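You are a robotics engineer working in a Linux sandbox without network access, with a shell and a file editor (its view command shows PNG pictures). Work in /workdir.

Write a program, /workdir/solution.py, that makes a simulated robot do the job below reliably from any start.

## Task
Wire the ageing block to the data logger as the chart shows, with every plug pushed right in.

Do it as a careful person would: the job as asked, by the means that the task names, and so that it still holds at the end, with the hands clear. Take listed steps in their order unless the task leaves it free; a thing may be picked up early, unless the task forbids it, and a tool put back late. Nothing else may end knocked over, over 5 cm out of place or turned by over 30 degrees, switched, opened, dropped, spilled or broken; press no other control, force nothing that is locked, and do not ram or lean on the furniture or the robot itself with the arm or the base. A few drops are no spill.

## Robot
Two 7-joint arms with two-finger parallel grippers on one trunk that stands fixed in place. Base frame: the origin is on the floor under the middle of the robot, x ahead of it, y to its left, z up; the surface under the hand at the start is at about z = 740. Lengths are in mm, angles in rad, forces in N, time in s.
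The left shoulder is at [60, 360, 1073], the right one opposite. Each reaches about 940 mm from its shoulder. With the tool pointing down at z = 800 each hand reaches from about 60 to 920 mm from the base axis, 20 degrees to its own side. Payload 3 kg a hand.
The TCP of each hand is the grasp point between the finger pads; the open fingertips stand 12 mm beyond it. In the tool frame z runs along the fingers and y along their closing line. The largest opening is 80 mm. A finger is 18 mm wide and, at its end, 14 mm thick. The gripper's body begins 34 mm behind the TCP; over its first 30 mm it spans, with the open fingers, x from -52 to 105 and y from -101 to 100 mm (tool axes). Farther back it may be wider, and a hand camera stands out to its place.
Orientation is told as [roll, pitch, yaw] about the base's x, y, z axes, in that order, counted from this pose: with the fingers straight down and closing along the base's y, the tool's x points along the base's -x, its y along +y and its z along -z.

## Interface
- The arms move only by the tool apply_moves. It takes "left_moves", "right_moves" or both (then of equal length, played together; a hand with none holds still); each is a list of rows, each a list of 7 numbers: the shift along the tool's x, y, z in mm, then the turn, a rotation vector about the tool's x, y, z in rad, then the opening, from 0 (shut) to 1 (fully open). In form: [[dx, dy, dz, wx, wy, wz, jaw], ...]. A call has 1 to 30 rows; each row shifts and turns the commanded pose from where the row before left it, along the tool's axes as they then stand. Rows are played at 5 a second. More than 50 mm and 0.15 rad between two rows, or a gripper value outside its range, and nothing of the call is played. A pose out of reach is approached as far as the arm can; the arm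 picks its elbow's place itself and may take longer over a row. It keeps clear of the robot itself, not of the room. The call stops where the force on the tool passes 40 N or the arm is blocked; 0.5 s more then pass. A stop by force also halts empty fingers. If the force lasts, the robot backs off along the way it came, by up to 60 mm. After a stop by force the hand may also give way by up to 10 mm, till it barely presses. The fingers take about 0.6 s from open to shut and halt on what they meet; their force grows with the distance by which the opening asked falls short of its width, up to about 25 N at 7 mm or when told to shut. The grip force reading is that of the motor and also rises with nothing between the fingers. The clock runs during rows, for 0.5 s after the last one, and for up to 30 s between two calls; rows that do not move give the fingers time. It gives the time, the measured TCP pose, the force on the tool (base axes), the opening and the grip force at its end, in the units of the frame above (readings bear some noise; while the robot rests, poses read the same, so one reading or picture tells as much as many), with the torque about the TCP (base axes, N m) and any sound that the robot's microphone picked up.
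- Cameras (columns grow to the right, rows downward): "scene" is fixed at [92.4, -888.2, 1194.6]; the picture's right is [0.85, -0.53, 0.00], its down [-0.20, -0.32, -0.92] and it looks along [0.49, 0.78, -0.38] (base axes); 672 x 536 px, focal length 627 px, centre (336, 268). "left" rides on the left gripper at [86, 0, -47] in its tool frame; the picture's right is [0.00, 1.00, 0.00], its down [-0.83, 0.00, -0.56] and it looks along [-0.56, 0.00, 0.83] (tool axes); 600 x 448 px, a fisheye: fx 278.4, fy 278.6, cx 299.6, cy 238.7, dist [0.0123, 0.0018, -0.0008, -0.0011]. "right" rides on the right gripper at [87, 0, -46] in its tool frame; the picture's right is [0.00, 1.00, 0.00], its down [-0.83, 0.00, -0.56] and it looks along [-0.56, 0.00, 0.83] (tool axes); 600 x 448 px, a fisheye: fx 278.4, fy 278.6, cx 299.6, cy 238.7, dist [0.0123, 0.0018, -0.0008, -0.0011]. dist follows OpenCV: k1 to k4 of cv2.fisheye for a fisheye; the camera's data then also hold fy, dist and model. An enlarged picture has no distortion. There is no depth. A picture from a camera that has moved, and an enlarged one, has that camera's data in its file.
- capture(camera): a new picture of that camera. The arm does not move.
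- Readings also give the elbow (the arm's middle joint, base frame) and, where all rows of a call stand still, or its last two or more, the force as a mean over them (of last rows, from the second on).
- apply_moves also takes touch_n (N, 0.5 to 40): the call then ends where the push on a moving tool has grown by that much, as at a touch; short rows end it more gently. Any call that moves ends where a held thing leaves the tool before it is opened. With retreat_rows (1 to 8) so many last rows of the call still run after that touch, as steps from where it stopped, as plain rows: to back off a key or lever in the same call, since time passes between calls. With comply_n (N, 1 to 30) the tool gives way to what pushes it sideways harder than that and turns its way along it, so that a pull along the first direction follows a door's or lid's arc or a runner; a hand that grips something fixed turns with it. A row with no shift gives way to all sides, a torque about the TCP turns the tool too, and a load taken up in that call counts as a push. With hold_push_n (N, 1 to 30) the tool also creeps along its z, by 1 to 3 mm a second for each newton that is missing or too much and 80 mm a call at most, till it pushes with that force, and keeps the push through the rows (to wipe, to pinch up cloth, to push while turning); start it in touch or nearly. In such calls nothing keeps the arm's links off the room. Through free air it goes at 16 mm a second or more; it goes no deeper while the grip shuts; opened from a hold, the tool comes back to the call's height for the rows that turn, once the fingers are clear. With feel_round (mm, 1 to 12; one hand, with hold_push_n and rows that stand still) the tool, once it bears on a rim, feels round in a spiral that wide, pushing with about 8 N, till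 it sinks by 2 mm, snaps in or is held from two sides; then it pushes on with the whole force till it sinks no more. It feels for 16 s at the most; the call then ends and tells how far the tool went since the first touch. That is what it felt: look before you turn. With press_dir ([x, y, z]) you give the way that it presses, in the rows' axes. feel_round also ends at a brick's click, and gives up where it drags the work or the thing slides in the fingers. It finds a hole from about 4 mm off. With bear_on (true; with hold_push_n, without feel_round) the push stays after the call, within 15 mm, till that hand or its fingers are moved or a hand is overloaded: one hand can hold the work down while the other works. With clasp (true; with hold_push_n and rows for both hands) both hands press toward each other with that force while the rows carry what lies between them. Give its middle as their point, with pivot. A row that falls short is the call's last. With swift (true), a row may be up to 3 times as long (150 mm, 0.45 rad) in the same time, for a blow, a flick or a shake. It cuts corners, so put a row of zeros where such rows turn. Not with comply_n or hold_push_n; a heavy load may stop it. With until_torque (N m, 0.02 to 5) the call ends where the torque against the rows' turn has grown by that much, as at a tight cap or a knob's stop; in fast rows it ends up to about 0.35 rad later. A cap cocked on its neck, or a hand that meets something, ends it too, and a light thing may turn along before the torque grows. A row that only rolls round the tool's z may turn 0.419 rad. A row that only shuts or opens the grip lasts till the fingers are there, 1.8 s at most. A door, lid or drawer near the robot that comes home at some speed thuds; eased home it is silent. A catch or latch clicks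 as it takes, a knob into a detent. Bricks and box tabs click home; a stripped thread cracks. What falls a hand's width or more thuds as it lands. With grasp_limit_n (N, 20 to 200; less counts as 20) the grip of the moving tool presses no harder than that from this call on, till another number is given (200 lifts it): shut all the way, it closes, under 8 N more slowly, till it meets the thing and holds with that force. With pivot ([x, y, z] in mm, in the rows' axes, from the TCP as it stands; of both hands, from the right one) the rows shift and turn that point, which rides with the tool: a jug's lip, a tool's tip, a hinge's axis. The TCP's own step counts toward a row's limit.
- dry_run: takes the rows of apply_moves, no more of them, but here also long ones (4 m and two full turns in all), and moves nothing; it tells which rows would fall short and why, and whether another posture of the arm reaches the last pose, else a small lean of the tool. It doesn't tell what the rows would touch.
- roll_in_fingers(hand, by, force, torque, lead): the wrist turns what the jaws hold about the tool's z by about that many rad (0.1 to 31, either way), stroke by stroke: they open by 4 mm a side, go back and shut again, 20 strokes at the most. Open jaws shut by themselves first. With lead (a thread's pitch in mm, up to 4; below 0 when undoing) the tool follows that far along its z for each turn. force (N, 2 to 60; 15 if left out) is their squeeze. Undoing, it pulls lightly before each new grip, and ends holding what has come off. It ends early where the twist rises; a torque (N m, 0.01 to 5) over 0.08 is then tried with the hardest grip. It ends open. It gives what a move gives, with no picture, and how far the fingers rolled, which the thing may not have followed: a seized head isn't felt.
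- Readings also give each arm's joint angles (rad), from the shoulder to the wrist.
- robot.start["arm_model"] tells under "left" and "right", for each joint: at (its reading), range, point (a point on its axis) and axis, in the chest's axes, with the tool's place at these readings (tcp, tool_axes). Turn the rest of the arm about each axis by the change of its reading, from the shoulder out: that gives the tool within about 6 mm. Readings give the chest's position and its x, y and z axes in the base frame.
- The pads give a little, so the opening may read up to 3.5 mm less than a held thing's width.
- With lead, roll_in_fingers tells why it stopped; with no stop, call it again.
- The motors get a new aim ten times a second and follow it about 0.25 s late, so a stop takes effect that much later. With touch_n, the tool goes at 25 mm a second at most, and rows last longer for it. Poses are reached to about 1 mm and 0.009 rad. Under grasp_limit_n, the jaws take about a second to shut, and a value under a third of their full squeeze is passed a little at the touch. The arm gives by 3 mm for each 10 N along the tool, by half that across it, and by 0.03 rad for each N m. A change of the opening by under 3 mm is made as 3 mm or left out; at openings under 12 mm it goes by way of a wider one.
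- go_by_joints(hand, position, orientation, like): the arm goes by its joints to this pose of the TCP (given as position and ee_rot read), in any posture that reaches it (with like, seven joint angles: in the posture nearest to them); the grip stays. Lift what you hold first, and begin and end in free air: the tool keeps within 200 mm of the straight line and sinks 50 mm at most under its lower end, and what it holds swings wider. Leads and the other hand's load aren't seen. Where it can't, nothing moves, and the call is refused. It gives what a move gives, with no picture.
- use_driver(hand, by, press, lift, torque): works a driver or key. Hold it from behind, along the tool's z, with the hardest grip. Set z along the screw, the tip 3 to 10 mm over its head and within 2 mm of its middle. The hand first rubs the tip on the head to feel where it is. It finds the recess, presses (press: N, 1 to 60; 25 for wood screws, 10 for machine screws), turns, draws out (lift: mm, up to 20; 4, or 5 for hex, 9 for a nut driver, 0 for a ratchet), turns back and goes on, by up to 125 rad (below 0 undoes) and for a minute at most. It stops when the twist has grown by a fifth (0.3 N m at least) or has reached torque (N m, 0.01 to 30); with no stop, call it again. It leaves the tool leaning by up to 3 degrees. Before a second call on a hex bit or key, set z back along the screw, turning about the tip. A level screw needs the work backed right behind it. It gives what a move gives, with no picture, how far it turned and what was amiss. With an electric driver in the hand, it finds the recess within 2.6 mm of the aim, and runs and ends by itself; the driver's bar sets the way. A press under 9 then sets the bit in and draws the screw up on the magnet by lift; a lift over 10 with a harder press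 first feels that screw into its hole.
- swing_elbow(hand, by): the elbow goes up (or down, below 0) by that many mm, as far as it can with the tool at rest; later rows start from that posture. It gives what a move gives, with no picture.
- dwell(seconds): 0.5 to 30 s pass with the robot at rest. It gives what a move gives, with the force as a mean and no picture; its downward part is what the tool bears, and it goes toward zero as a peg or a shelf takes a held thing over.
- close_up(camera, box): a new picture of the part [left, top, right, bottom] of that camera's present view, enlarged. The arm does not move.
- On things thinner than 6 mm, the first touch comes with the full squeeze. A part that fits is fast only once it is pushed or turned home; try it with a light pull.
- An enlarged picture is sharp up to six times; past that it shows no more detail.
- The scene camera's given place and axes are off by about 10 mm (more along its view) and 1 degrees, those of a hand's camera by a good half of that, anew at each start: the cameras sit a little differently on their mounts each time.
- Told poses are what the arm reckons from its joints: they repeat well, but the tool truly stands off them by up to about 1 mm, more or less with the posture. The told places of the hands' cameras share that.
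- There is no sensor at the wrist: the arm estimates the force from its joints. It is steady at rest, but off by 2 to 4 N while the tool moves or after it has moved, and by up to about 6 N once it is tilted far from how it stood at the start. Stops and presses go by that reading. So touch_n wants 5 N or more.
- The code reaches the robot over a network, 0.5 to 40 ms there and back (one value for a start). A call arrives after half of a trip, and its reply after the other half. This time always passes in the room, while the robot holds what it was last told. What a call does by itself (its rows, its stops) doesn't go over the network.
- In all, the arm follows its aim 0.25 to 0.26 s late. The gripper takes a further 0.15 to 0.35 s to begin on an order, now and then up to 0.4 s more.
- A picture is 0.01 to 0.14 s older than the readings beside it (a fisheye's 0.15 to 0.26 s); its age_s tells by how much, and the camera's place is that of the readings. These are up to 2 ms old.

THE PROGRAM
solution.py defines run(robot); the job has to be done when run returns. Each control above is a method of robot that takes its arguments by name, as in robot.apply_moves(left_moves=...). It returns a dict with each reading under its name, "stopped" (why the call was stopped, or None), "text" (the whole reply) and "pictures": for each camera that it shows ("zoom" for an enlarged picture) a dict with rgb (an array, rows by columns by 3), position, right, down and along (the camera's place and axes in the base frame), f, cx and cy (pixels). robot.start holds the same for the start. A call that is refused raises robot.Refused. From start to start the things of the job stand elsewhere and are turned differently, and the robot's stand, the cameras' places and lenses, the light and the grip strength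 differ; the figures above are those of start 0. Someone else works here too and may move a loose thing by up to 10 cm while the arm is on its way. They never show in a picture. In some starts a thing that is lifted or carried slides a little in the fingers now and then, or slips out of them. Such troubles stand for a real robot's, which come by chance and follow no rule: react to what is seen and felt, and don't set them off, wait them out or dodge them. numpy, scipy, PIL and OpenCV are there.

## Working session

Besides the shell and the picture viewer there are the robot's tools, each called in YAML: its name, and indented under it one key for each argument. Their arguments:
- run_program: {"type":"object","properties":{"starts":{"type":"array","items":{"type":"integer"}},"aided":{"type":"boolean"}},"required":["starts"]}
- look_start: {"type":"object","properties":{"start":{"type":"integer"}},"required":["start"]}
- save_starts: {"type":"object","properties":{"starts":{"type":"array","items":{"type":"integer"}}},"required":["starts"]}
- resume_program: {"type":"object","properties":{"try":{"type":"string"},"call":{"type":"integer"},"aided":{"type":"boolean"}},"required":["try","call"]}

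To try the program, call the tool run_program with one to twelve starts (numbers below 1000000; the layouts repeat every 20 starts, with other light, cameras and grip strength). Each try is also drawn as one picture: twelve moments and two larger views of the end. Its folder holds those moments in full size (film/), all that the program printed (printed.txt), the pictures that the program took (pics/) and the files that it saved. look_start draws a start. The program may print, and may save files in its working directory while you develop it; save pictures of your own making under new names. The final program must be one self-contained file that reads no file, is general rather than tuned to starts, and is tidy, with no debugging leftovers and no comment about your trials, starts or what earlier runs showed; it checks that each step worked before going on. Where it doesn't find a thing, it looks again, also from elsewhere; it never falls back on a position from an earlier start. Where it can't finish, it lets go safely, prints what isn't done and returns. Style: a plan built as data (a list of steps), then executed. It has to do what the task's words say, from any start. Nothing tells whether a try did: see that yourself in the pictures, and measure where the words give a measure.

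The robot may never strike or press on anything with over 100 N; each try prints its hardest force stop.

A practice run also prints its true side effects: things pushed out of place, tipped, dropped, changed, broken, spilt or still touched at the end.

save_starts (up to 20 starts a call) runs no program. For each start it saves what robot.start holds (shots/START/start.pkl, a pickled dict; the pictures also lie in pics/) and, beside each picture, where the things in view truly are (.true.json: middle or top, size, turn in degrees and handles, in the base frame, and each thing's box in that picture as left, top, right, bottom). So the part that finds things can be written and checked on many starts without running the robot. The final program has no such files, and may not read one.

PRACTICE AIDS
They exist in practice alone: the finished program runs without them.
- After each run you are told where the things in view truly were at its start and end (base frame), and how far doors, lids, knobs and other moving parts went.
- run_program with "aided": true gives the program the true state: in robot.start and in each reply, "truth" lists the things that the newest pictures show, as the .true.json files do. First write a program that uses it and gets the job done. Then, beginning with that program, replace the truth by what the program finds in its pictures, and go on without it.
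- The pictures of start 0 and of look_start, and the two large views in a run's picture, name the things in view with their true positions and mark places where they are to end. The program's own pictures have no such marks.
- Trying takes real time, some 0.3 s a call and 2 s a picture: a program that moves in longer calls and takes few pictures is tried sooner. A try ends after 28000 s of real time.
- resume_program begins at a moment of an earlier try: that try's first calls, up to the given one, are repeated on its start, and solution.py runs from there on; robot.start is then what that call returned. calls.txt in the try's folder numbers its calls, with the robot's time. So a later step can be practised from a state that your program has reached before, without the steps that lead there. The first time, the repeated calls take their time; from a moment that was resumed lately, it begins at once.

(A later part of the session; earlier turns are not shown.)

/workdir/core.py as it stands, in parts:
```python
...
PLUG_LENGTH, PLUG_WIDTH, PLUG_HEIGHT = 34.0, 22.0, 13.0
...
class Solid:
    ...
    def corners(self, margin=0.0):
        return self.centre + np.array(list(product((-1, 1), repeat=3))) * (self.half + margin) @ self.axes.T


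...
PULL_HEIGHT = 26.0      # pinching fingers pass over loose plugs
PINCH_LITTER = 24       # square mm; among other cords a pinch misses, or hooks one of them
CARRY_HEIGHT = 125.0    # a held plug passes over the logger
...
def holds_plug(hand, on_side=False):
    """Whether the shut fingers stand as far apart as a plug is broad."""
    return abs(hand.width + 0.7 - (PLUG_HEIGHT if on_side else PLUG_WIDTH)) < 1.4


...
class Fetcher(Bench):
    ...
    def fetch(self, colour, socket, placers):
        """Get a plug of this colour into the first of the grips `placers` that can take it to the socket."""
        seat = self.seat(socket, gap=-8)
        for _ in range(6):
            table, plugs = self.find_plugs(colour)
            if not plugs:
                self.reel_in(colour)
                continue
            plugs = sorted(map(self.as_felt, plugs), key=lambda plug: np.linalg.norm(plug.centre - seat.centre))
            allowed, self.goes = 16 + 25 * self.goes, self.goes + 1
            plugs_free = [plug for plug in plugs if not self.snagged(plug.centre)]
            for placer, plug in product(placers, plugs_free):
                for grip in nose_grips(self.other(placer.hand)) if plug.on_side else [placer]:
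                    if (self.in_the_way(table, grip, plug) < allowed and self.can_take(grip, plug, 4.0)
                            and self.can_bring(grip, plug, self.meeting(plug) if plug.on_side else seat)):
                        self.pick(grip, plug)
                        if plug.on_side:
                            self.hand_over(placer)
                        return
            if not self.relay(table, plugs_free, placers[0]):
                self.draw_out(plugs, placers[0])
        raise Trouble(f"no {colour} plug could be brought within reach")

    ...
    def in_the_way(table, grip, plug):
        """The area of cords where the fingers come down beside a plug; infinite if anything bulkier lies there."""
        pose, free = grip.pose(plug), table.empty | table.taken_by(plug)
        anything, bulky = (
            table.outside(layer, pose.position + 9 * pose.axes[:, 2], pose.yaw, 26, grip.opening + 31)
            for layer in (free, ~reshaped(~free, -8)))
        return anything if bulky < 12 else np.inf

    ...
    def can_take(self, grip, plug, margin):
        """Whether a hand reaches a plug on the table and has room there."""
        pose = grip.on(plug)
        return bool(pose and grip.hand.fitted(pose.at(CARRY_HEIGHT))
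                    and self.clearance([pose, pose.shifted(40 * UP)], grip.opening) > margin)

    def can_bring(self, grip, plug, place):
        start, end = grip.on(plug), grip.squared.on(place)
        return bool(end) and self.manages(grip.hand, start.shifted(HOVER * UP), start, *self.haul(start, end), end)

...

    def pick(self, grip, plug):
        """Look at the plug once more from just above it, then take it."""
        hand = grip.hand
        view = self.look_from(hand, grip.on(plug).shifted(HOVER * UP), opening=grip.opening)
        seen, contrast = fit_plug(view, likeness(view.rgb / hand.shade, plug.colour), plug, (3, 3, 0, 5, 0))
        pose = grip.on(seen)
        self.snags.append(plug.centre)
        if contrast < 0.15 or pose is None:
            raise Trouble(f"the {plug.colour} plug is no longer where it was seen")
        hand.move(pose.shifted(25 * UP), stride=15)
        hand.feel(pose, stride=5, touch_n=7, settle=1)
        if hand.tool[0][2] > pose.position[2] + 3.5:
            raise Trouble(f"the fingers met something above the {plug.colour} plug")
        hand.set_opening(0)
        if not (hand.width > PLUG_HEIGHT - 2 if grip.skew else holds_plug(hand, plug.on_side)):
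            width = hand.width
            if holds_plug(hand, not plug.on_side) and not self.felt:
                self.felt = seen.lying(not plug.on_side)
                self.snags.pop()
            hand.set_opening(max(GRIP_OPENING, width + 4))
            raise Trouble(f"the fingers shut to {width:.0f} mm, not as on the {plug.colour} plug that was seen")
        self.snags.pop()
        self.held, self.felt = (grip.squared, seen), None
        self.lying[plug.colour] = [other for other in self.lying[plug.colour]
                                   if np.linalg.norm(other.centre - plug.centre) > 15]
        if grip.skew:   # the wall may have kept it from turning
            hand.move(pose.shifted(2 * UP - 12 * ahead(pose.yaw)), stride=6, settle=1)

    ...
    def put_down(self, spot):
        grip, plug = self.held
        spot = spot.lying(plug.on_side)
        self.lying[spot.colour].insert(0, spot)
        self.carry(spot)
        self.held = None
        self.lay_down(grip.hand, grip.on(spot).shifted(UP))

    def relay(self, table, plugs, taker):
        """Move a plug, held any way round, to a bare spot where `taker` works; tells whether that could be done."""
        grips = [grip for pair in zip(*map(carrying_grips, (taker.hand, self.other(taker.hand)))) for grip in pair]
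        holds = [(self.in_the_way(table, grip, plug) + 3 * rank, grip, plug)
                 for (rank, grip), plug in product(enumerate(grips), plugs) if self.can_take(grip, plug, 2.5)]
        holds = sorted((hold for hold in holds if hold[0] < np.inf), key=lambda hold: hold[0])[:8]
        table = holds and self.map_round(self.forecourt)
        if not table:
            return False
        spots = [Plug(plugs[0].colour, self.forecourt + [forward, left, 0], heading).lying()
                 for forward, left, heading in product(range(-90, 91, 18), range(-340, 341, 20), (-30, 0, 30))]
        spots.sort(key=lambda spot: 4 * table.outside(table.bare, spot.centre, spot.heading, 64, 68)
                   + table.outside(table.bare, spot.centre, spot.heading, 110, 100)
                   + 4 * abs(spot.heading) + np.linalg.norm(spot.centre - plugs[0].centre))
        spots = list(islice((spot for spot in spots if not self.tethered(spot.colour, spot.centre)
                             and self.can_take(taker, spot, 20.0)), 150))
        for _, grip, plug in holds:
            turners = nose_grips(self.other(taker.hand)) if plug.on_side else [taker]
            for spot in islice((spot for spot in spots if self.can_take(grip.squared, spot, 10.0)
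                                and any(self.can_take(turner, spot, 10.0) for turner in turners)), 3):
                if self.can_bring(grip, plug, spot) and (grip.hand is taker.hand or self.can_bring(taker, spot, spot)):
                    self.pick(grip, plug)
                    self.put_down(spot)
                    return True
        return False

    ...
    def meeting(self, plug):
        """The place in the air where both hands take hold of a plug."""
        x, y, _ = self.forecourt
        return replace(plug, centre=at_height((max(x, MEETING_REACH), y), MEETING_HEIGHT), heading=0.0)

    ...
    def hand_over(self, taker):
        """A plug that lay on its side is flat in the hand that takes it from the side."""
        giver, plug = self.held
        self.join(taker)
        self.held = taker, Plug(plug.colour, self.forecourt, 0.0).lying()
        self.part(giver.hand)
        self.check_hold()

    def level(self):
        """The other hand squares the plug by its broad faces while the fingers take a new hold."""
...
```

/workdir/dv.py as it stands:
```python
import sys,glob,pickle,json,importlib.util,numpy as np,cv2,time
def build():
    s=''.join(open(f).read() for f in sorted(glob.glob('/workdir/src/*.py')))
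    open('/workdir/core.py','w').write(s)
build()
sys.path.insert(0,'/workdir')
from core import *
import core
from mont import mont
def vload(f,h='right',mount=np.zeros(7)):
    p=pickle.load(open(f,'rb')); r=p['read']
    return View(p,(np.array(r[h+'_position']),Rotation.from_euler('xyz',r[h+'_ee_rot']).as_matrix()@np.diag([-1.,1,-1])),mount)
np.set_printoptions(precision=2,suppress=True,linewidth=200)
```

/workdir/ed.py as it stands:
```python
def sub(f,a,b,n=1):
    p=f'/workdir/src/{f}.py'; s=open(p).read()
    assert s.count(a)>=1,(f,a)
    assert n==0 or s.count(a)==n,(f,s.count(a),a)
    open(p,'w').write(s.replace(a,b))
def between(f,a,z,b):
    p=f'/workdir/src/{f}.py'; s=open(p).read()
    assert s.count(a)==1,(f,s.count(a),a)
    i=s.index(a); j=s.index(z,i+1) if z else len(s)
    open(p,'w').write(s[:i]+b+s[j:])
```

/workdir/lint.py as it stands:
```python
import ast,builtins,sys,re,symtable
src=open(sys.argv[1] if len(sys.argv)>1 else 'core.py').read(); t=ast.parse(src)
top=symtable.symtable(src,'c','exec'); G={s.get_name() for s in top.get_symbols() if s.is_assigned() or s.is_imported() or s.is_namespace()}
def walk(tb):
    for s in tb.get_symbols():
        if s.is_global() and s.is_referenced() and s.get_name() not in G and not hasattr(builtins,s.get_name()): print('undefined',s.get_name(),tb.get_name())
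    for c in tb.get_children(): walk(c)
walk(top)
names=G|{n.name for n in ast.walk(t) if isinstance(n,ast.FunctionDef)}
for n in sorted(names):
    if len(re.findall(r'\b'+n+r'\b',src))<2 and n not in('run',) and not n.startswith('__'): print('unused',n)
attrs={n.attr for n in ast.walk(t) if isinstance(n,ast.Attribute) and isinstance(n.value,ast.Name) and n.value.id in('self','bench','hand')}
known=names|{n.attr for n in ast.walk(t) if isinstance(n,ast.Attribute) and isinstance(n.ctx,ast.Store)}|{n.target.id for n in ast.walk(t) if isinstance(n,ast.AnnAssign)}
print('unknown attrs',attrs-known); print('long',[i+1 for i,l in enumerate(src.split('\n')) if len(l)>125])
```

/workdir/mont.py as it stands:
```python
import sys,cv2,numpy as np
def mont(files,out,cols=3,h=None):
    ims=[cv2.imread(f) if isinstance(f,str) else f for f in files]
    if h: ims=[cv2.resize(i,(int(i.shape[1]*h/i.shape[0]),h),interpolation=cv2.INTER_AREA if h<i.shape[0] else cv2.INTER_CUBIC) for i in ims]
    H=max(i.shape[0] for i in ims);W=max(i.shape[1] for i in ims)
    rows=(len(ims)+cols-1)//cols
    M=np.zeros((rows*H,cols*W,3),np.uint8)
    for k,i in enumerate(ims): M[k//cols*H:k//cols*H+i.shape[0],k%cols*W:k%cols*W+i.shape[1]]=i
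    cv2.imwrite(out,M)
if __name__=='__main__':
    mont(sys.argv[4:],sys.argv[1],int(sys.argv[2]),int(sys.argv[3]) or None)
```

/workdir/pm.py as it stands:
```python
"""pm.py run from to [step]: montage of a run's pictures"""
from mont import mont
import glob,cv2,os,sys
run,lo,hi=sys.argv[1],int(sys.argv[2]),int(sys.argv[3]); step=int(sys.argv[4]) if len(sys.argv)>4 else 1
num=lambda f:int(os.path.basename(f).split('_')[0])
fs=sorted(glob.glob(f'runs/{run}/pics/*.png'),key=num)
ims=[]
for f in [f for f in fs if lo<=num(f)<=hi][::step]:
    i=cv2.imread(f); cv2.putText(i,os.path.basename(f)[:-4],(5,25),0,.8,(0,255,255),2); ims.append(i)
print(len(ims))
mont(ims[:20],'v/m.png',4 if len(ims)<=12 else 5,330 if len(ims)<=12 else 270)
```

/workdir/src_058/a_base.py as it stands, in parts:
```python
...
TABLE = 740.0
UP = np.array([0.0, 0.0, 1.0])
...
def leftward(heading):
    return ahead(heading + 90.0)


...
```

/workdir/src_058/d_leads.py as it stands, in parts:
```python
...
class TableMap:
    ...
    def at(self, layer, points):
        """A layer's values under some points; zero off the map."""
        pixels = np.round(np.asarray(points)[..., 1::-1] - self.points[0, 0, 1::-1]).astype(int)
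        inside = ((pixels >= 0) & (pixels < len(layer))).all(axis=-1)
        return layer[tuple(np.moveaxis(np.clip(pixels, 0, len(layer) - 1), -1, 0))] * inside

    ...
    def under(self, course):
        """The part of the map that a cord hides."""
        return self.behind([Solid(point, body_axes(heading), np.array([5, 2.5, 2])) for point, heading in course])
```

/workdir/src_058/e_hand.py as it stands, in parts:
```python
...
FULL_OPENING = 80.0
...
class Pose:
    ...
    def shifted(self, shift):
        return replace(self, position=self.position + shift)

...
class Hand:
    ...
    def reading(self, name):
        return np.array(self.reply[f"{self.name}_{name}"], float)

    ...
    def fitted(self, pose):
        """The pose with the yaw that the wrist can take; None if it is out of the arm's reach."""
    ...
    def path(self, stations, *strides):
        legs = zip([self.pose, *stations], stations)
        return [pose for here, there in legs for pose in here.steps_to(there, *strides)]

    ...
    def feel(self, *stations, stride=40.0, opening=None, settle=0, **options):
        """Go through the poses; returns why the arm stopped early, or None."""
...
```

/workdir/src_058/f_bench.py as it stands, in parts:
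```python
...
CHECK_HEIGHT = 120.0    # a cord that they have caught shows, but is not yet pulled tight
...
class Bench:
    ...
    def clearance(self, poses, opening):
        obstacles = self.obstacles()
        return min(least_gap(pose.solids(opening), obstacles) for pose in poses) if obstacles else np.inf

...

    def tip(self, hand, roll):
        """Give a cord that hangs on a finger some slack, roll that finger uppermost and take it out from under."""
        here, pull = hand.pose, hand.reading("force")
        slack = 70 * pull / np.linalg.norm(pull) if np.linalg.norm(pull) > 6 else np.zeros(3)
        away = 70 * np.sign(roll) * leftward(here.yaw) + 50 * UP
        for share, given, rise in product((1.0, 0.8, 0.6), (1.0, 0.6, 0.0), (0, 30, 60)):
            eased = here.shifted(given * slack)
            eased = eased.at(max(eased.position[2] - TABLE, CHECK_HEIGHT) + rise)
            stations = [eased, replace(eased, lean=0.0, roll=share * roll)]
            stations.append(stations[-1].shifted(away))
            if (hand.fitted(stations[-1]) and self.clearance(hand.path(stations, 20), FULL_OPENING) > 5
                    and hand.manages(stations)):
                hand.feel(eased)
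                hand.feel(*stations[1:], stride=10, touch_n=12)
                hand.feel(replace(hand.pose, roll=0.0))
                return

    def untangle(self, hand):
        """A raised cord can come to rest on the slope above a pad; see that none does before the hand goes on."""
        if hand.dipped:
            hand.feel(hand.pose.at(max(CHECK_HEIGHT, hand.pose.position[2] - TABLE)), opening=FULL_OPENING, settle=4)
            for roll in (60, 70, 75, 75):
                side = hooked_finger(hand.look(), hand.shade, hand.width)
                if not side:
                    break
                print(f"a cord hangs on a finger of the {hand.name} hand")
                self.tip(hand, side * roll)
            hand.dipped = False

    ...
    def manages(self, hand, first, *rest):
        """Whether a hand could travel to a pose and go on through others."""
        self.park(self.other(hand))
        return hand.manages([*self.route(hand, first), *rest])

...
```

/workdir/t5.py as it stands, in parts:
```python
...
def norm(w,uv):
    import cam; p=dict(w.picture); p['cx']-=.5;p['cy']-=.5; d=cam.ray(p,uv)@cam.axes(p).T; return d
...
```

View /workdir/v/m239.png

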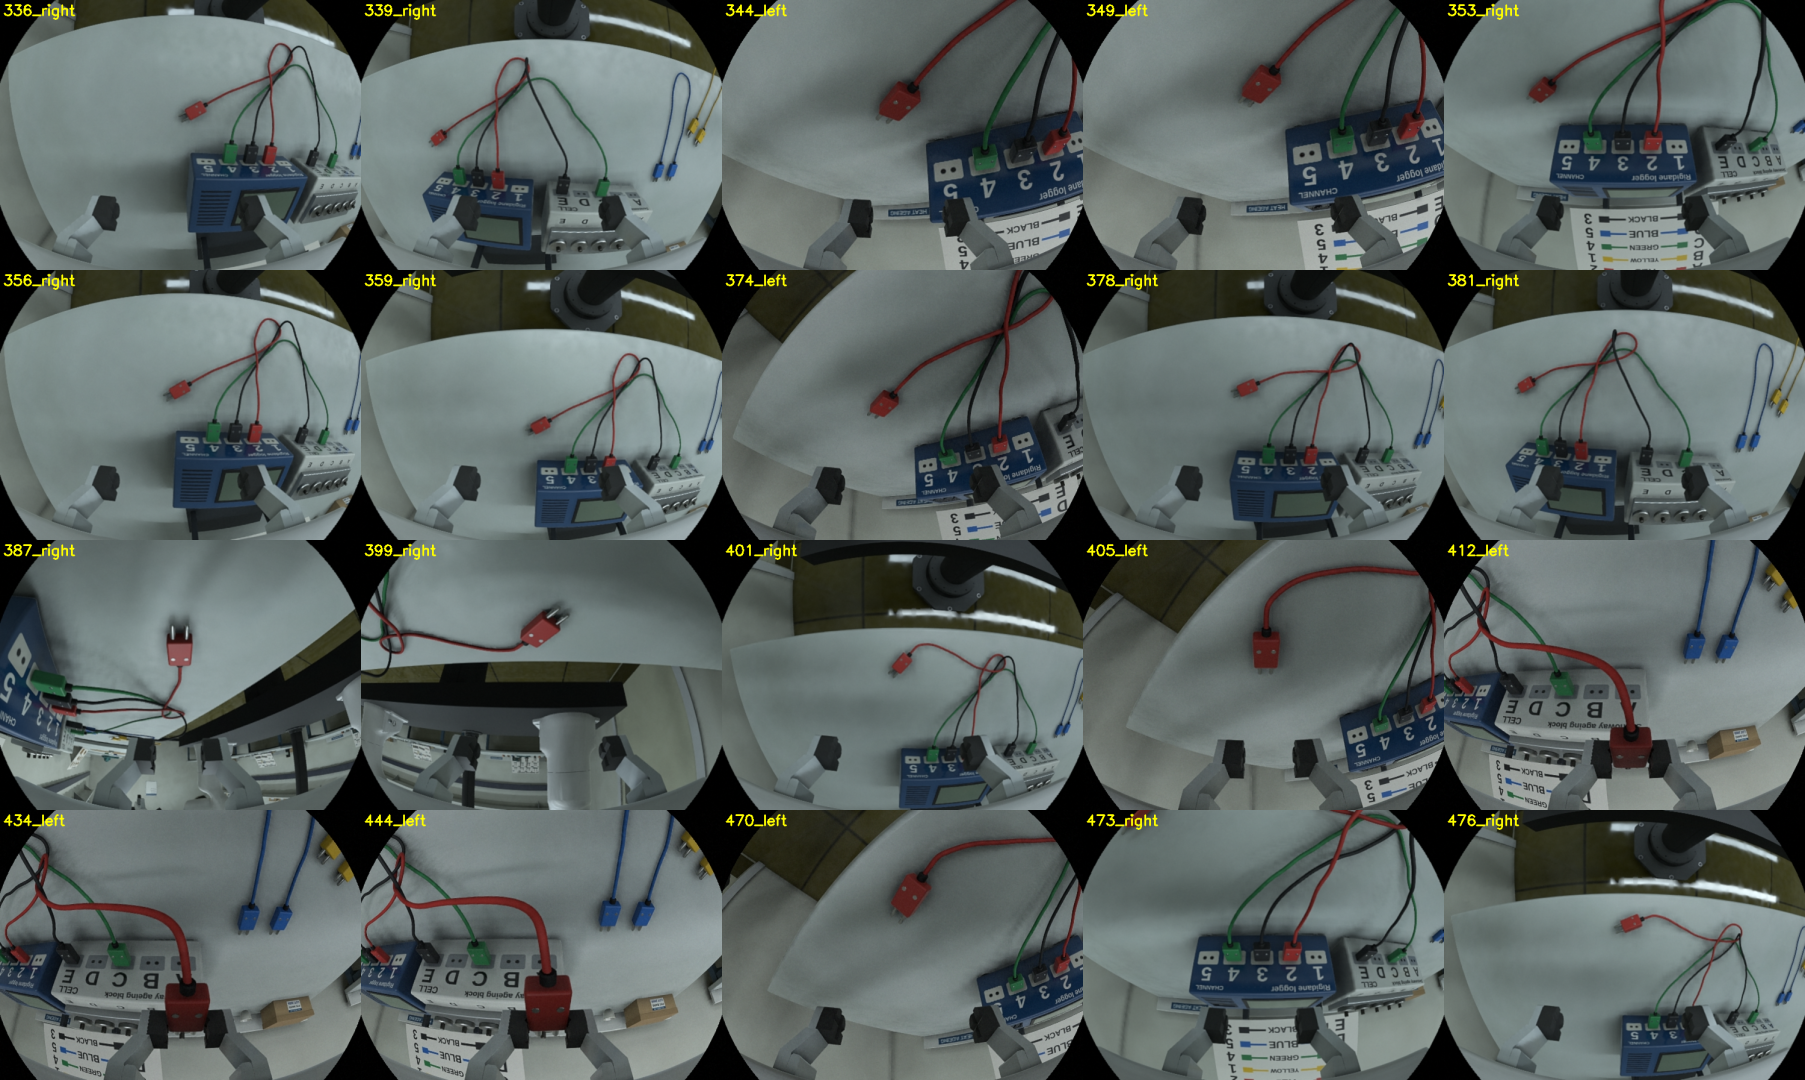

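```bash
cd /workdir; for r in runs/05[348]_*; do n=$(grep -c "shut to 2[0-9] mm" $r/printed.txt); [ $n -gt 0 ] && echo "$r $n: $(grep -o 'connect [a-z]* .: the fingers shut to [0-9]*' $r/printed.txt | awk '{printf "%s-%s%s ",$2,$3,$8}')"; done; echo; cat runs/05[348]_*/printed.txt | sed -E 's/^connect [a-z]+ .: //; s/(red|yellow|green|blue|black)/X/g; s/[0-9]+/N/g; s/(left|right)/H/g' | cut -c1-110 | sort | uniq -c | sort -rn | head -30; cat x2.py; cat t52.py | head -30
```

```text
runs/054_start204 1: red-2:24 
runs/054_start207 1: yellow-B:23 yellow-1:2 
runs/058_start227 1: yellow-B:23 
runs/058_start228 8: black-3:24 black-3:24 black-E:21 black-E:24 black-3:24 black-3:24 black-3:24 black-3:24 
runs/058_start239 3: black-3:24 red-A:25 red-A:24 

     34 recover: the data logger was not found
     26 no loose X plug was found
     24 chart: A-X-N B-X-N C-X-N D-X-N E-X-N
     21 done: every plug snapped in and is seen in its socket
     15 the fingers shut to N mm, not as on the X plug that was seen
     12 restore_logger: the logger is not back in its place
     12 N
      9 inspect: the data logger was not found
      5 the X plug is no longer where it was seen
      5 the H arm stopped: stopped in row N (H hand): the held thing H the tool; the commanded pose is now the measuX 
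      4 a cord hangs on a finger of the H hand
      3 the hand no longer gets to socket N
      3 the fingers met something above the X plug
      3 the X lead lies where the hands get at neither plug nor cord
      2 the X plug did not go into socket N
      2 recover: the H arm did not get home: stopped in row N (H hand): the force on the tool passed its limit at N N 
      1 withdraw: the H arm did not get home: stopped in row N (H hand): the force on the tool passed its limit at N N
      1 the plug in socket N stands out by N mm
      1 the X plug sticks short of home
      1 the X plug is no longer in socket D
      1 the X plug is no longer in socket A
      1 the X plug does not lie square in the H hand
      1 the H hand did not get hold of the X plug in the other one
      1 the H arm stopped: stopped in row N (H hand): the force on the tool passed its limit at N N (the readings are 
      1 the H arm stopped: it fell short
      1 not done: the step 'restore_logger' failed
      1 not done: the step 'inspect' failed; the X plug is not H in socket D
      1 not done: the X plug is not H in socket A; the X plug is not H in socket N
      1 no X plug could be brought within reach
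from devrun import *
def go(robot,name):
    r=Rec(robot); r.start=pickle.load(open('/workdir/shots/0/start.pkl','rb')); LIMIT[0]=600
    b=Wirer(r); S=pickle.load(open(f'/workdir/hook_{startno()}.pkl','rb'))
    for k in S:
        if k!='cams': setattr(b,k,S[k])
    o=r.dwell(seconds=0.5)
    for n,h in b.hands.items():
        h.reply=o; h.aim=h.tool; h.mount,h.shade=S['cams'][n]; h.yaw=h.fitted(h.pose).yaw if h.fitted(h.pose) else 0
    h=b.hands[name]; LL(h.pose.position,h.pose.angles); h.dipped=True
    f=h.feel
    def feel(*a,**k):
        o=f(*a,**k); r.close_up(camera='scene',box=[120,120,520,440]); return o
    h.feel=feel
    b.untangle(h); del h.feel
    if hooked_finger(h.look(),h.shade,h.width): return
    checkpoint(b,r,0); core.SURVEY=[]
    try: LL(wire(b)); b.withdraw()
    except Halt: pass
from dv import *
import os
np.set_printoptions(precision=1,suppress=True)
class R0:
    start=pickle.load(open('shots/0/start.pkl','rb'))
    class Refused(Exception): pass
def picv(run,name):
    j=json.load(open(f'runs/{run}/pics/{name}.json')); j['rgb']=cv2.imread(f'runs/{run}/pics/{name}.png')[...,::-1].copy()
    h=Hand(R0,name.split('_')[1]); cam=View(j); off,turn=h.tool_from_camera
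    return View(j,(cam.position+off@cam.axes,cam.axes.T@turn)),h
def calibrated(run,side):
    for f in sorted(glob.glob(f'runs/{run}/pics/0[0-3]?_{side}.png'))[1:]:
        v,h=picv(run,os.path.basename(f)[:-4]); pads=pad_corners(v,80.1)
        if pads: return fit_mount(v,pads,[],[])[0],table_shade(v),v
if __name__=='__main__':
    ims=[]
    for run,name in (('054_start204','020_right'),('054_start204','404_right'),('054_start207','005_left'),('054_start207','581_left'),('054_start211','044_right'),('054_start204','416_right')):
        v,h=picv(run,name); m,sh,_=calibrated(run,h.name); v=v.remounted(m); p,A=v.tool
        im=np.uint8(v.sample(grid(p+A@[9,0,-14],A[:,1],-A[:,2],170,70,5)))[...,::-1].copy()
        for y in range(-80,81,10): cv2.line(im,(425+5*y,0),(425+5*y,8),(0,255,255),1); cv2.putText(im,str(y),(415+5*y,22),0,.35,(0,255,255))
        for z in range(-40,21,10): cv2.line(im,(0,175-5*(z+14)),(850,175-5*(z+14)),(0,255,255),1) if 0 else cv2.putText(im,'%d -'%z,(400,179-5*(z+14)),0,.35,(0,255,255))
        ims.append(im)
    mont(ims,'v/m.png',2)
```

```bash
cd /workdir; grep -l "hook_" t*.py x*.py; cat $(grep -l "hook_" t*.py | tail -1); cat devrun.py; cat dev_stub.py; cat t34.py | head -20
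```

```text
t57.py
t59.py
x2.py
from t58 import *
run='054_start207'; b=state(run,7)
for p,box in (('557_right',b.logger),('554_left',b.block)):
    v,h=picv(run,p); v=v.remounted(b.hands[h.name].mount); x=b.note_boxes(v,box); print(x.centre,x.heading)
plugged=dict(A='red',B='yellow',C='green',E='black',**{'1':'yellow','2':'red','3':'black','4':'green','5':'blue'})
wiring=dict(red=('A','2'),yellow=('B','1'),green=('C','4'),blue=('D','5'),black=('E','3'))
pickle.dump(dict(block=b.block,logger=b.logger,logger_start=b.logger_start,chart=b.chart,plugged=plugged,wiring=wiring,lying={'blue':[Plug('blue',np.array([500,250,746.5]),0.)]},cams={n:(h.mount,h.shade) for n,h in b.hands.items()}),open('/workdir/hook_207.pkl','wb'))
"""dev driver"""
import sys,time; sys.path.insert(0,'/workdir')
from rec import *
import core
from core import *
np.set_printoptions(precision=1,suppress=True)
def LL(*a): L(*[round(float(x),2) if isinstance(x,(float,np.floating)) else x for x in a])
core.L=LL
def P(*a): L('!!',*a)
core.print=P
def show(x):
    return x.name if isinstance(x,Hand) else (x.hand.name,x.about,x.lean) if isinstance(x,Grip) else (x.centre,round(float(x.heading)),'SIDE'*x.on_side) if isinstance(x,Plug) else (x.position,round(float(x.yaw)),x.lean) if isinstance(x,Pose) else x if isinstance(x,(str,float)) else ''
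def trace(name):
    f=getattr(Wirer,name)
    def g(s,*a,**k):
        LL('  >',name,*map(show,a))
        o=f(s,*a,**k)
        if name=='pick' and s.hands['left'].robot.truth and PEEK: a[0].hand.look()
        return o
    setattr(Wirer,name,g)
PEEK=True
for n in('pick','pull','put_down','nudge','level','hand_over','reel_in','offer','retake','recover','rake','tip'): trace(n)
_look=Hand.look
def look(h,box=None):
    v=_look(h,box)
    if h.opening==0 and h.width>15:
        for t in h.robot.truth:
            if 'plug' in t['name'] and np.linalg.norm(np.array(t['centre'])-v.tool[0])<30:
                A=body_axes(h.pose.yaw); LL('  > held',(np.array(t['centre'])-v.tool[0])@A-[11,0,-9.7],t['tilt']-90)
    return v
Hand.look=look
def dev(robot,resume=None,stop=999,prep=None,patience=1500,limit=3000):
    LIMIT[0]=limit
    core.PATIENCE=patience
    r=Rec(robot); t0=time.time(); L('T0',time.strftime('%H:%M:%S')); k=[0]; B=[]
    W=core.Wirer; att=core.attempt
    def mk(_):
        core.Wirer=W
        if resume: r.start=pickle.load(open('/workdir/shots/0/start.pkl','rb'))
        b=W(r)
        if resume:
            fresh=b; b=restore(r,*resume); k[0]=resume[1]; core.SURVEY=[]
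            for n,v in vars(fresh).items():
                if not hasattr(b,n): setattr(b,n,v)
        if prep: prep(b)
        B.append(b); return b
    class Stop(Exception): pass
    def at(b,s):
        if s[0]=='heed_sounds' and not any(h.popped for h in b.hands.values()): return True
        if k[0]>=stop: raise Stop
        if b.wiring and b.lying: checkpoint(b,r,k[0])
        k[0]+=1; L('==',s,'t',max(h.reply.get('time_s',0) for h in b.hands.values()))
        o=att(b,s)
        if not o: P('FAILED',s)
        return o
    core.Wirer=mk; core.attempt=at
    try: core.run(r)
    except (Stop,Halt): pass
    b=B[0]
    P('plugged',''.join(sorted(b.plugged)),'strayed',b.logger_start and round(b.strayed(b.logger)),'real',round(time.time()-t0),'cpu',round(time.process_time()),time.strftime('%H:%M:%S'))
    print(len(b.plugged))
_gaps=Wirer.gaps
def gaps(s,*a):
    o=_gaps(s,*a); LL('  > gaps',{k:round(float(v),1) for k,v in sorted(o.items())}); return o
Wirer.gaps=gaps


_travel=Wirer.travel
def travel(s,h,g,**k):
    if traceback.extract_stack()[-2].name=='nudge':
        f=sys._getframe(1).f_locals; LL('  > stroke',h.name,f['side'],f['left'],f['length'],'from',s.logger.centre[:2],s.logger.heading,'room',s.elbow_room(s.logger,'12DE'))
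    return _travel(s,h,g,**k)
Wirer.travel=travel
def begin(robot):
    r=Rec(robot); L('T0',time.strftime('%H:%M:%S')); b=Wirer(r)
    for s in SURVEY[:3]: assert attempt(b,s)
    return r,b
def startno(): return int(os.getcwd().split('start')[-1])
import sys; sys.path.insert(0,'/workdir')
from devrun import dev
def run(robot): dev(robot,patience=2000,limit=2700)
from lays import *
import os
class R0:
    start=pickle.load(open('shots/0/start.pkl','rb'))
    class Refused(Exception): pass
def charts():
    out={}
    for f in sorted(glob.glob('runs/*/state_*.pkl')):
        i=int(f.split('start')[1].split('/')[0])%20
        if i in out: continue
        try: b=pickle.load(open(f,'rb'))[1]; out[i]=(b.chart.middle,b.chart.heading)
        except Exception as e: pass
    for i in range(20):
        for t in things(i):
            if 'chart' in t['name'] and i not in out: out[i]=(np.array(t['centre']),t['yaw']+90)
    return out
CH=charts()
def bench(i):
    b=Wirer(R0)
    for t in things(i):
```

```bash
cd /workdir; python pm.py 058_start239 99 200; cp v/m.png v/m239.png; grep -n -E "capture|close_up" runs/058_start239/calls.txt | awk -F: '{print $2}' | awk '{printf "%s ", $1}'
```

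```text
19
4 6 8 10 12 16 18 20 22 24 26 31 35 38 42 48 56 60 64 70 79 83 86 91 103 105 108 116 119 122 125 130 143 147 150 157 161 164 167 182 195 199 201 207 210 214 229 237 240 242 246 252 277 290 294 297 301 306 310 313 316 330 334 337 342 354 356 360 366 387 396 421 424 427 431 438 442 446 449 455 464 466 470 476 491 495 498 504 513 515 518 524 538 540 543 546 550 557 561 564 567 581 585 588 592 603 607 610 625 633 635 637 640 
```

View /workdir/v/m239.png

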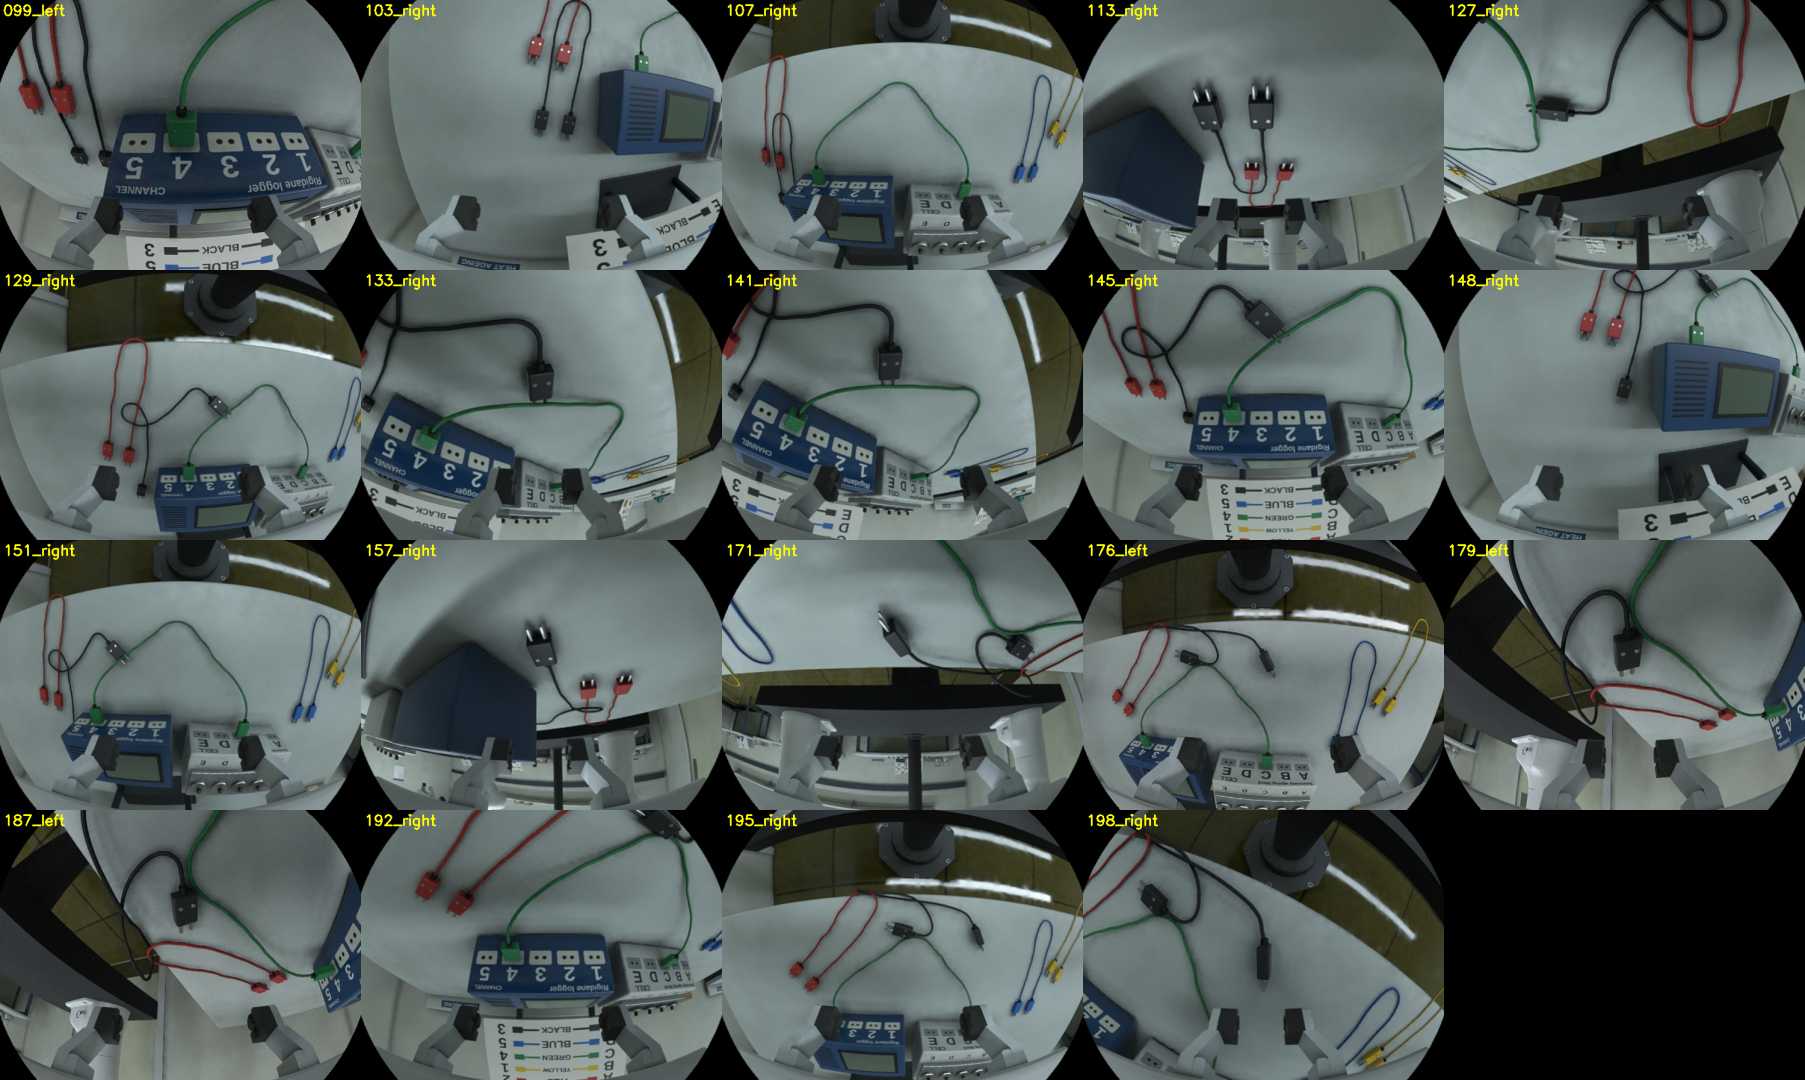

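```bash
cd /workdir; python - <<'EOF'
from ed import *
between('f_bench','    def tip(self','    def untangle','''    def tip(self, hand, roll):
        """Give a cord that hangs on a finger some slack, roll that finger uppermost and take it out from under."""
        here, pull = hand.pose, hand.reading("force")
        slack = 70 * pull / np.linalg.norm(pull) if np.linalg.norm(pull) > 6 else np.zeros(3)
        for turn, share, given, rise in product((0, 45, -45, 90, -90, 135, -135), (1.0, 0.8, 0.6),
                                                (1.0, 0.6, 0.0), (0, 30, 60)):
            eased = here.shifted(given * slack)
            eased = eased.at(max(eased.position[2] - TABLE, CHECK_HEIGHT) + rise)
            tipped = Pose(eased.position, here.yaw + turn, 0.0, share * roll)
            stations = [eased, tipped, tipped.shifted(70 * np.sign(roll) * leftward(tipped.yaw) + 50 * UP)]
            last = hand.fitted(stations[-1])
            if (last and abs(last.yaw - tipped.yaw) < 1 and self.clearance(hand.path(stations, 20), FULL_OPENING) > 5
                    and hand.manages(stations)):
                hand.feel(eased)
                hand.feel(*stations[1:], stride=10, touch_n=12)
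                hand.feel(replace(hand.pose, roll=0.0))
                return

''')
EOF
sed -n 66,92p src/f_bench.py; cat ed.py; python pm.py 058_start227 98 135
```

```text
    def other(self, hand):
        return self.hands["right" if hand.name == "left" else "left"]

    def tip(self, hand, roll):
        """Give a cord that hangs on a finger some slack, roll that finger uppermost and take it out from under."""
        here, pull = hand.pose, hand.reading("force")
        slack = 70 * pull / np.linalg.norm(pull) if np.linalg.norm(pull) > 6 else np.zeros(3)
        for turn, share, given, rise in product((0, 45, -45, 90, -90, 135, -135), (1.0, 0.8, 0.6),
                                                (1.0, 0.6, 0.0), (0, 30, 60)):
            eased = here.shifted(given * slack)
            eased = eased.at(max(eased.position[2] - TABLE, CHECK_HEIGHT) + rise)
            tipped = Pose(eased.position, here.yaw + turn, 0.0, share * roll)
            stations = [eased, tipped, tipped.shifted(70 * np.sign(roll) * leftward(tipped.yaw) + 50 * UP)]
            last = hand.fitted(stations[-1])
            if (last and abs(last.yaw - tipped.yaw) < 1 and self.clearance(hand.path(stations, 20), FULL_OPENING) > 5
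                    and hand.manages(stations)):
                hand.feel(eased)
                hand.feel(*stations[1:], stride=10, touch_n=12)
                hand.feel(replace(hand.pose, roll=0.0))
                return

    def untangle(self, hand):
        """A raised cord can come to rest on the slope above a pad; see that none does before the hand goes on."""
        if hand.dipped:
            hand.feel(hand.pose.at(max(CHECK_HEIGHT, hand.pose.position[2] - TABLE)), opening=FULL_OPENING, settle=4)
            for roll in (60, 70, 75, 75):
                side = hooked_finger(hand.look(), hand.shade, hand.width)
def sub(f,a,b,n=1):
    p=f'/workdir/src/{f}.py'; s=open(p).read()
    assert s.count(a)>=1,(f,a)
    assert n==0 or s.count(a)==n,(f,s.count(a),a)
    open(p,'w').write(s.replace(a,b))
def between(f,a,z,b):
    p=f'/workdir/src/{f}.py'; s=open(p).read()
    assert s.count(a)==1,(f,s.count(a),a)
    i=s.index(a); j=s.index(z,i+1) if z else len(s)
    open(p,'w').write(s[:i]+b+s[j:])
9
```

View /workdir/v/m.png

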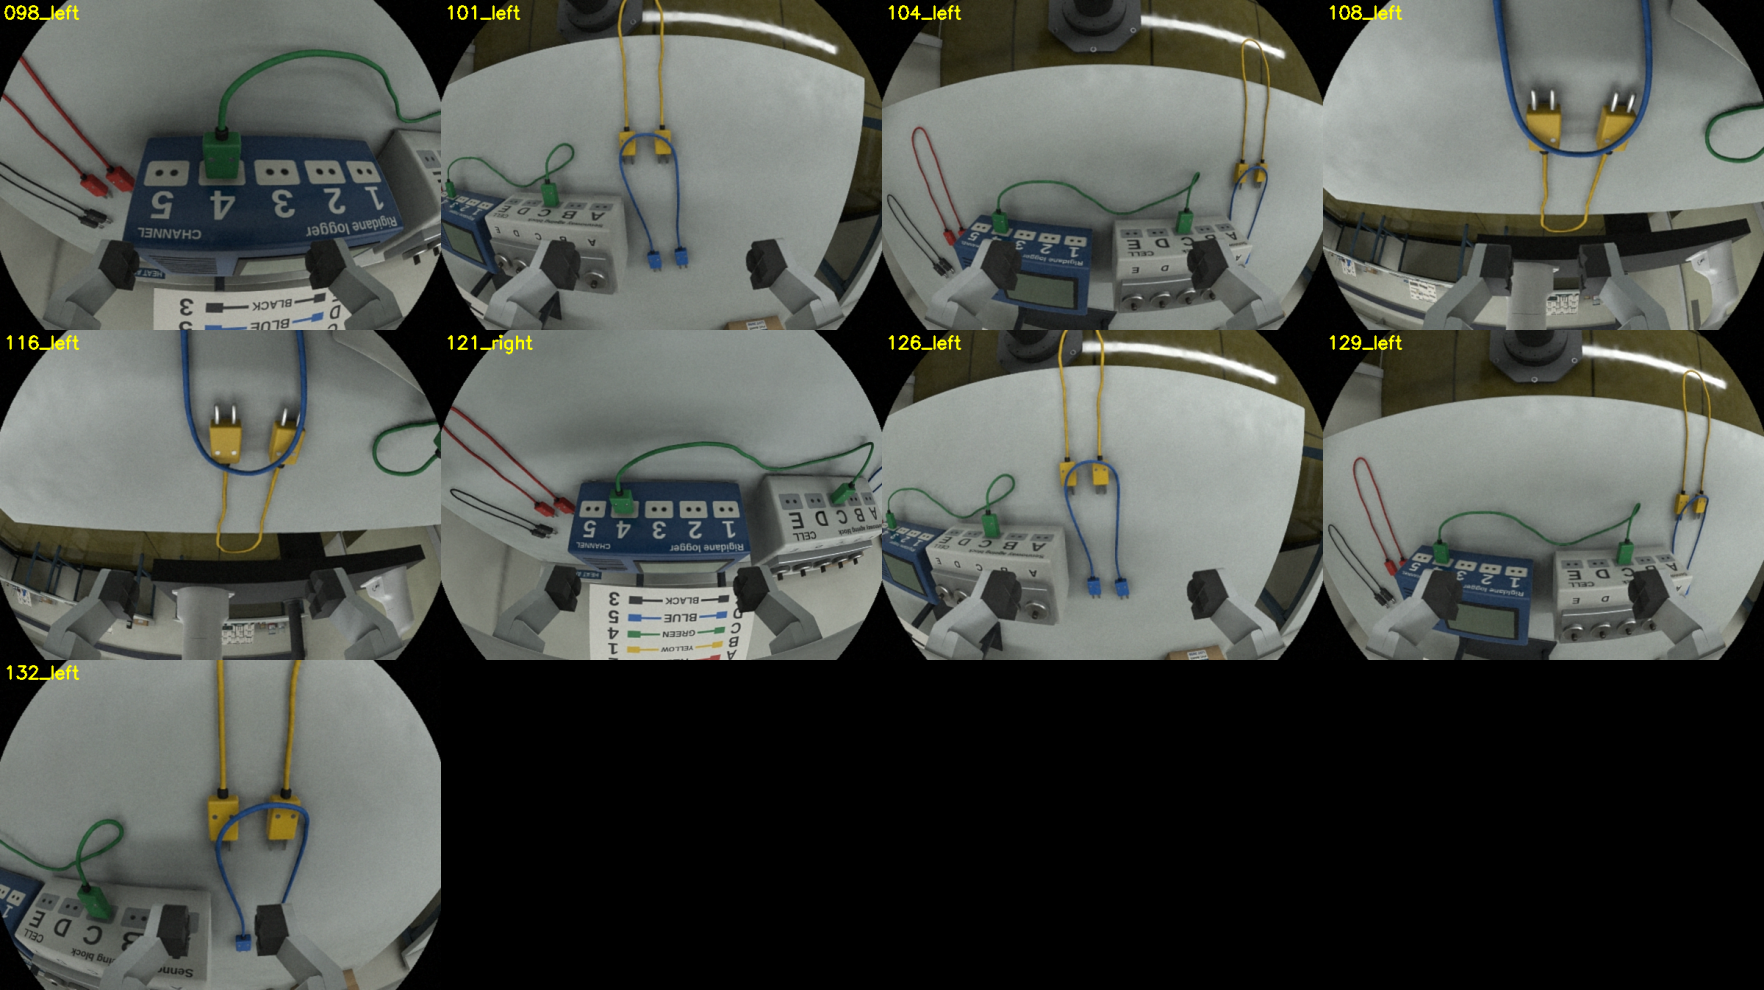

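```bash
cd /workdir; python - <<'EOF'
from ed import *
sub('g_fetch','''PINCH_LITTER = 24 ''','''GRIP_LITTER = 16        # square mm; with less beside a plug, no cord comes between it and the fingers
PINCH_LITTER = 24 ''')
sub('g_fetch','allowed, self.goes = 16 + 25 * self.goes','allowed, self.goes = GRIP_LITTER + 25 * self.goes')
sub('g_fetch','''                    if (self.in_the_way(table, grip, plug) < allowed and self.can_take(grip, plug, 4.0)
                            and self.can_bring(grip, plug, self.meeting(plug) if plug.on_side else seat)):
                        self.pick(grip, plug)
                        if plug.on_side:
                            self.hand_over(placer)
                        return
''','''                    litter = self.in_the_way(table, grip, plug)
                    if (litter < allowed and self.can_take(grip, plug, 4.0)
                            and self.can_bring(grip, plug, self.meeting(plug) if plug.on_side else seat)):
                        self.pick(grip, plug, litter)
                        if plug.on_side:
                            self.hand_over(placer)
                        elif not holds_plug(grip.hand):
                            self.level()
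                        return
''')
sub('g_fetch','''    def pick(self, grip, plug):
        """Look at the plug once more from just above it, then take it."""
''','''    def pick(self, grip, plug, litter):
        """Look at the plug once more from just above it, then take it.

        A twisted cord can keep a plug on one edge; where no cord lies beside it, it is taken across its corners.
        """
''')
sub('g_fetch','''        if not (hand.width > PLUG_HEIGHT - 2 if grip.skew else holds_plug(hand, plug.on_side)):
            width = hand.width
            if holds_plug(hand, not plug.on_side) and not self.felt:
''','''        width = hand.width
        cornered = litter < GRIP_LITTER and PLUG_WIDTH < width < PLUG_WIDTH + 4
        if width > PLUG_HEIGHT - 2 if grip.skew else holds_plug(hand, plug.on_side):
            self.snags.pop()
        elif plug.on_side or not cornered:
            if (cornered or holds_plug(hand, not plug.on_side)) and not self.felt:
''')
sub('g_fetch','''that was seen")
        self.snags.pop()
''','''that was seen")
''')
sub('g_fetch','''        holds = [(self.in_the_way(table, grip, plug) + 3 * rank, grip, plug)
                 for (rank, grip), plug in product(enumerate(grips), plugs) if self.can_take(grip, plug, 2.5)]
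        holds = sorted((hold for hold in holds if hold[0] < np.inf), key=lambda hold: hold[0])[:8]
''','''        holds = [(self.in_the_way(table, grip, plug), rank, grip, plug)
                 for (rank, grip), plug in product(enumerate(grips), plugs) if self.can_take(grip, plug, 2.5)]
        holds = sorted((hold for hold in holds if hold[0] < np.inf), key=lambda hold: hold[0] + 3 * hold[1])[:8]
''')
sub('g_fetch','for _, grip, plug in holds:','for litter, _, grip, plug in holds:')
sub('g_fetch','''                    self.pick(grip, plug)
                    self.put_down(spot)''','''                    self.pick(grip, plug, litter)
                    self.put_down(spot)''')
EOF
python -c "import dv"; python lint.py; grep -n "self.pick(" core.py; grep -n "def map_round" -A22 src/f_bench.py; grep -n "def find_plugs" -A32 src/f_bench.py;  python pm.py 058_start239 470 566
```

```text
unknown attrs set()
long []
1299:                        self.pick(grip, plug, litter)
1431:                    self.pick(grip, plug, litter)
212:    def map_round(self, point):
213-        """A map of the table round a point; None if no camera gets there."""
214-        hand = self.hand_for(point)
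215-        pose = self.overhead(hand, point, 300.0)
216-        if pose is None:
217-            return None
218-        view = self.look_from(hand, pose, opening=FULL_OPENING)
219-        return TableMap(view, hand.shade, self.obstacles() + hand.fingers(), 380)
220-
221-    @property
222-    def forecourt(self):
223-        """The middle of the free table in front of the boxes."""
224-        return (self.block.middle + self.logger.middle) / 2 - [130, 0, 0]
225-
226-    def lookouts(self):
227-        """Points to look down on, which between them cover the table."""
228-        return [self.forecourt + [forward, left, 0] for forward, left in (
229-            (100, 370), (100, -370), (0, 0), (300, 330), (300, -330), (-40, 200), (-40, -200), (100, 560), (100, -560))]
230-
231-    def survey_leads(self):
232-        for point in self.lookouts():
233-            table = self.map_round(point)
234-            for colour in self.wiring if table else ():
241:    def find_plugs(self, colour):
242-        """(map, plugs): a lead's loose plugs, seen from close above; there may be none."""
243-        points = [plug.centre for plug in self.lying.get(colour, ())] + self.lookouts()
244-        for _ in range(len(points) + 6):
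245-            table = self.map_round(points.pop(0)) if points else None
246-            plugs = table.plugs(colour) if table else []
247-            near = [plug for plug in plugs if np.linalg.norm((plug.centre - table.view.position)[:2]) < 260]
248-            if near:
249-                self.lying[colour] = plugs
250-                return table, near
251-            points[:0] = [plug.centre for plug in plugs[:1]]
252-        return None, []
253-
18
```

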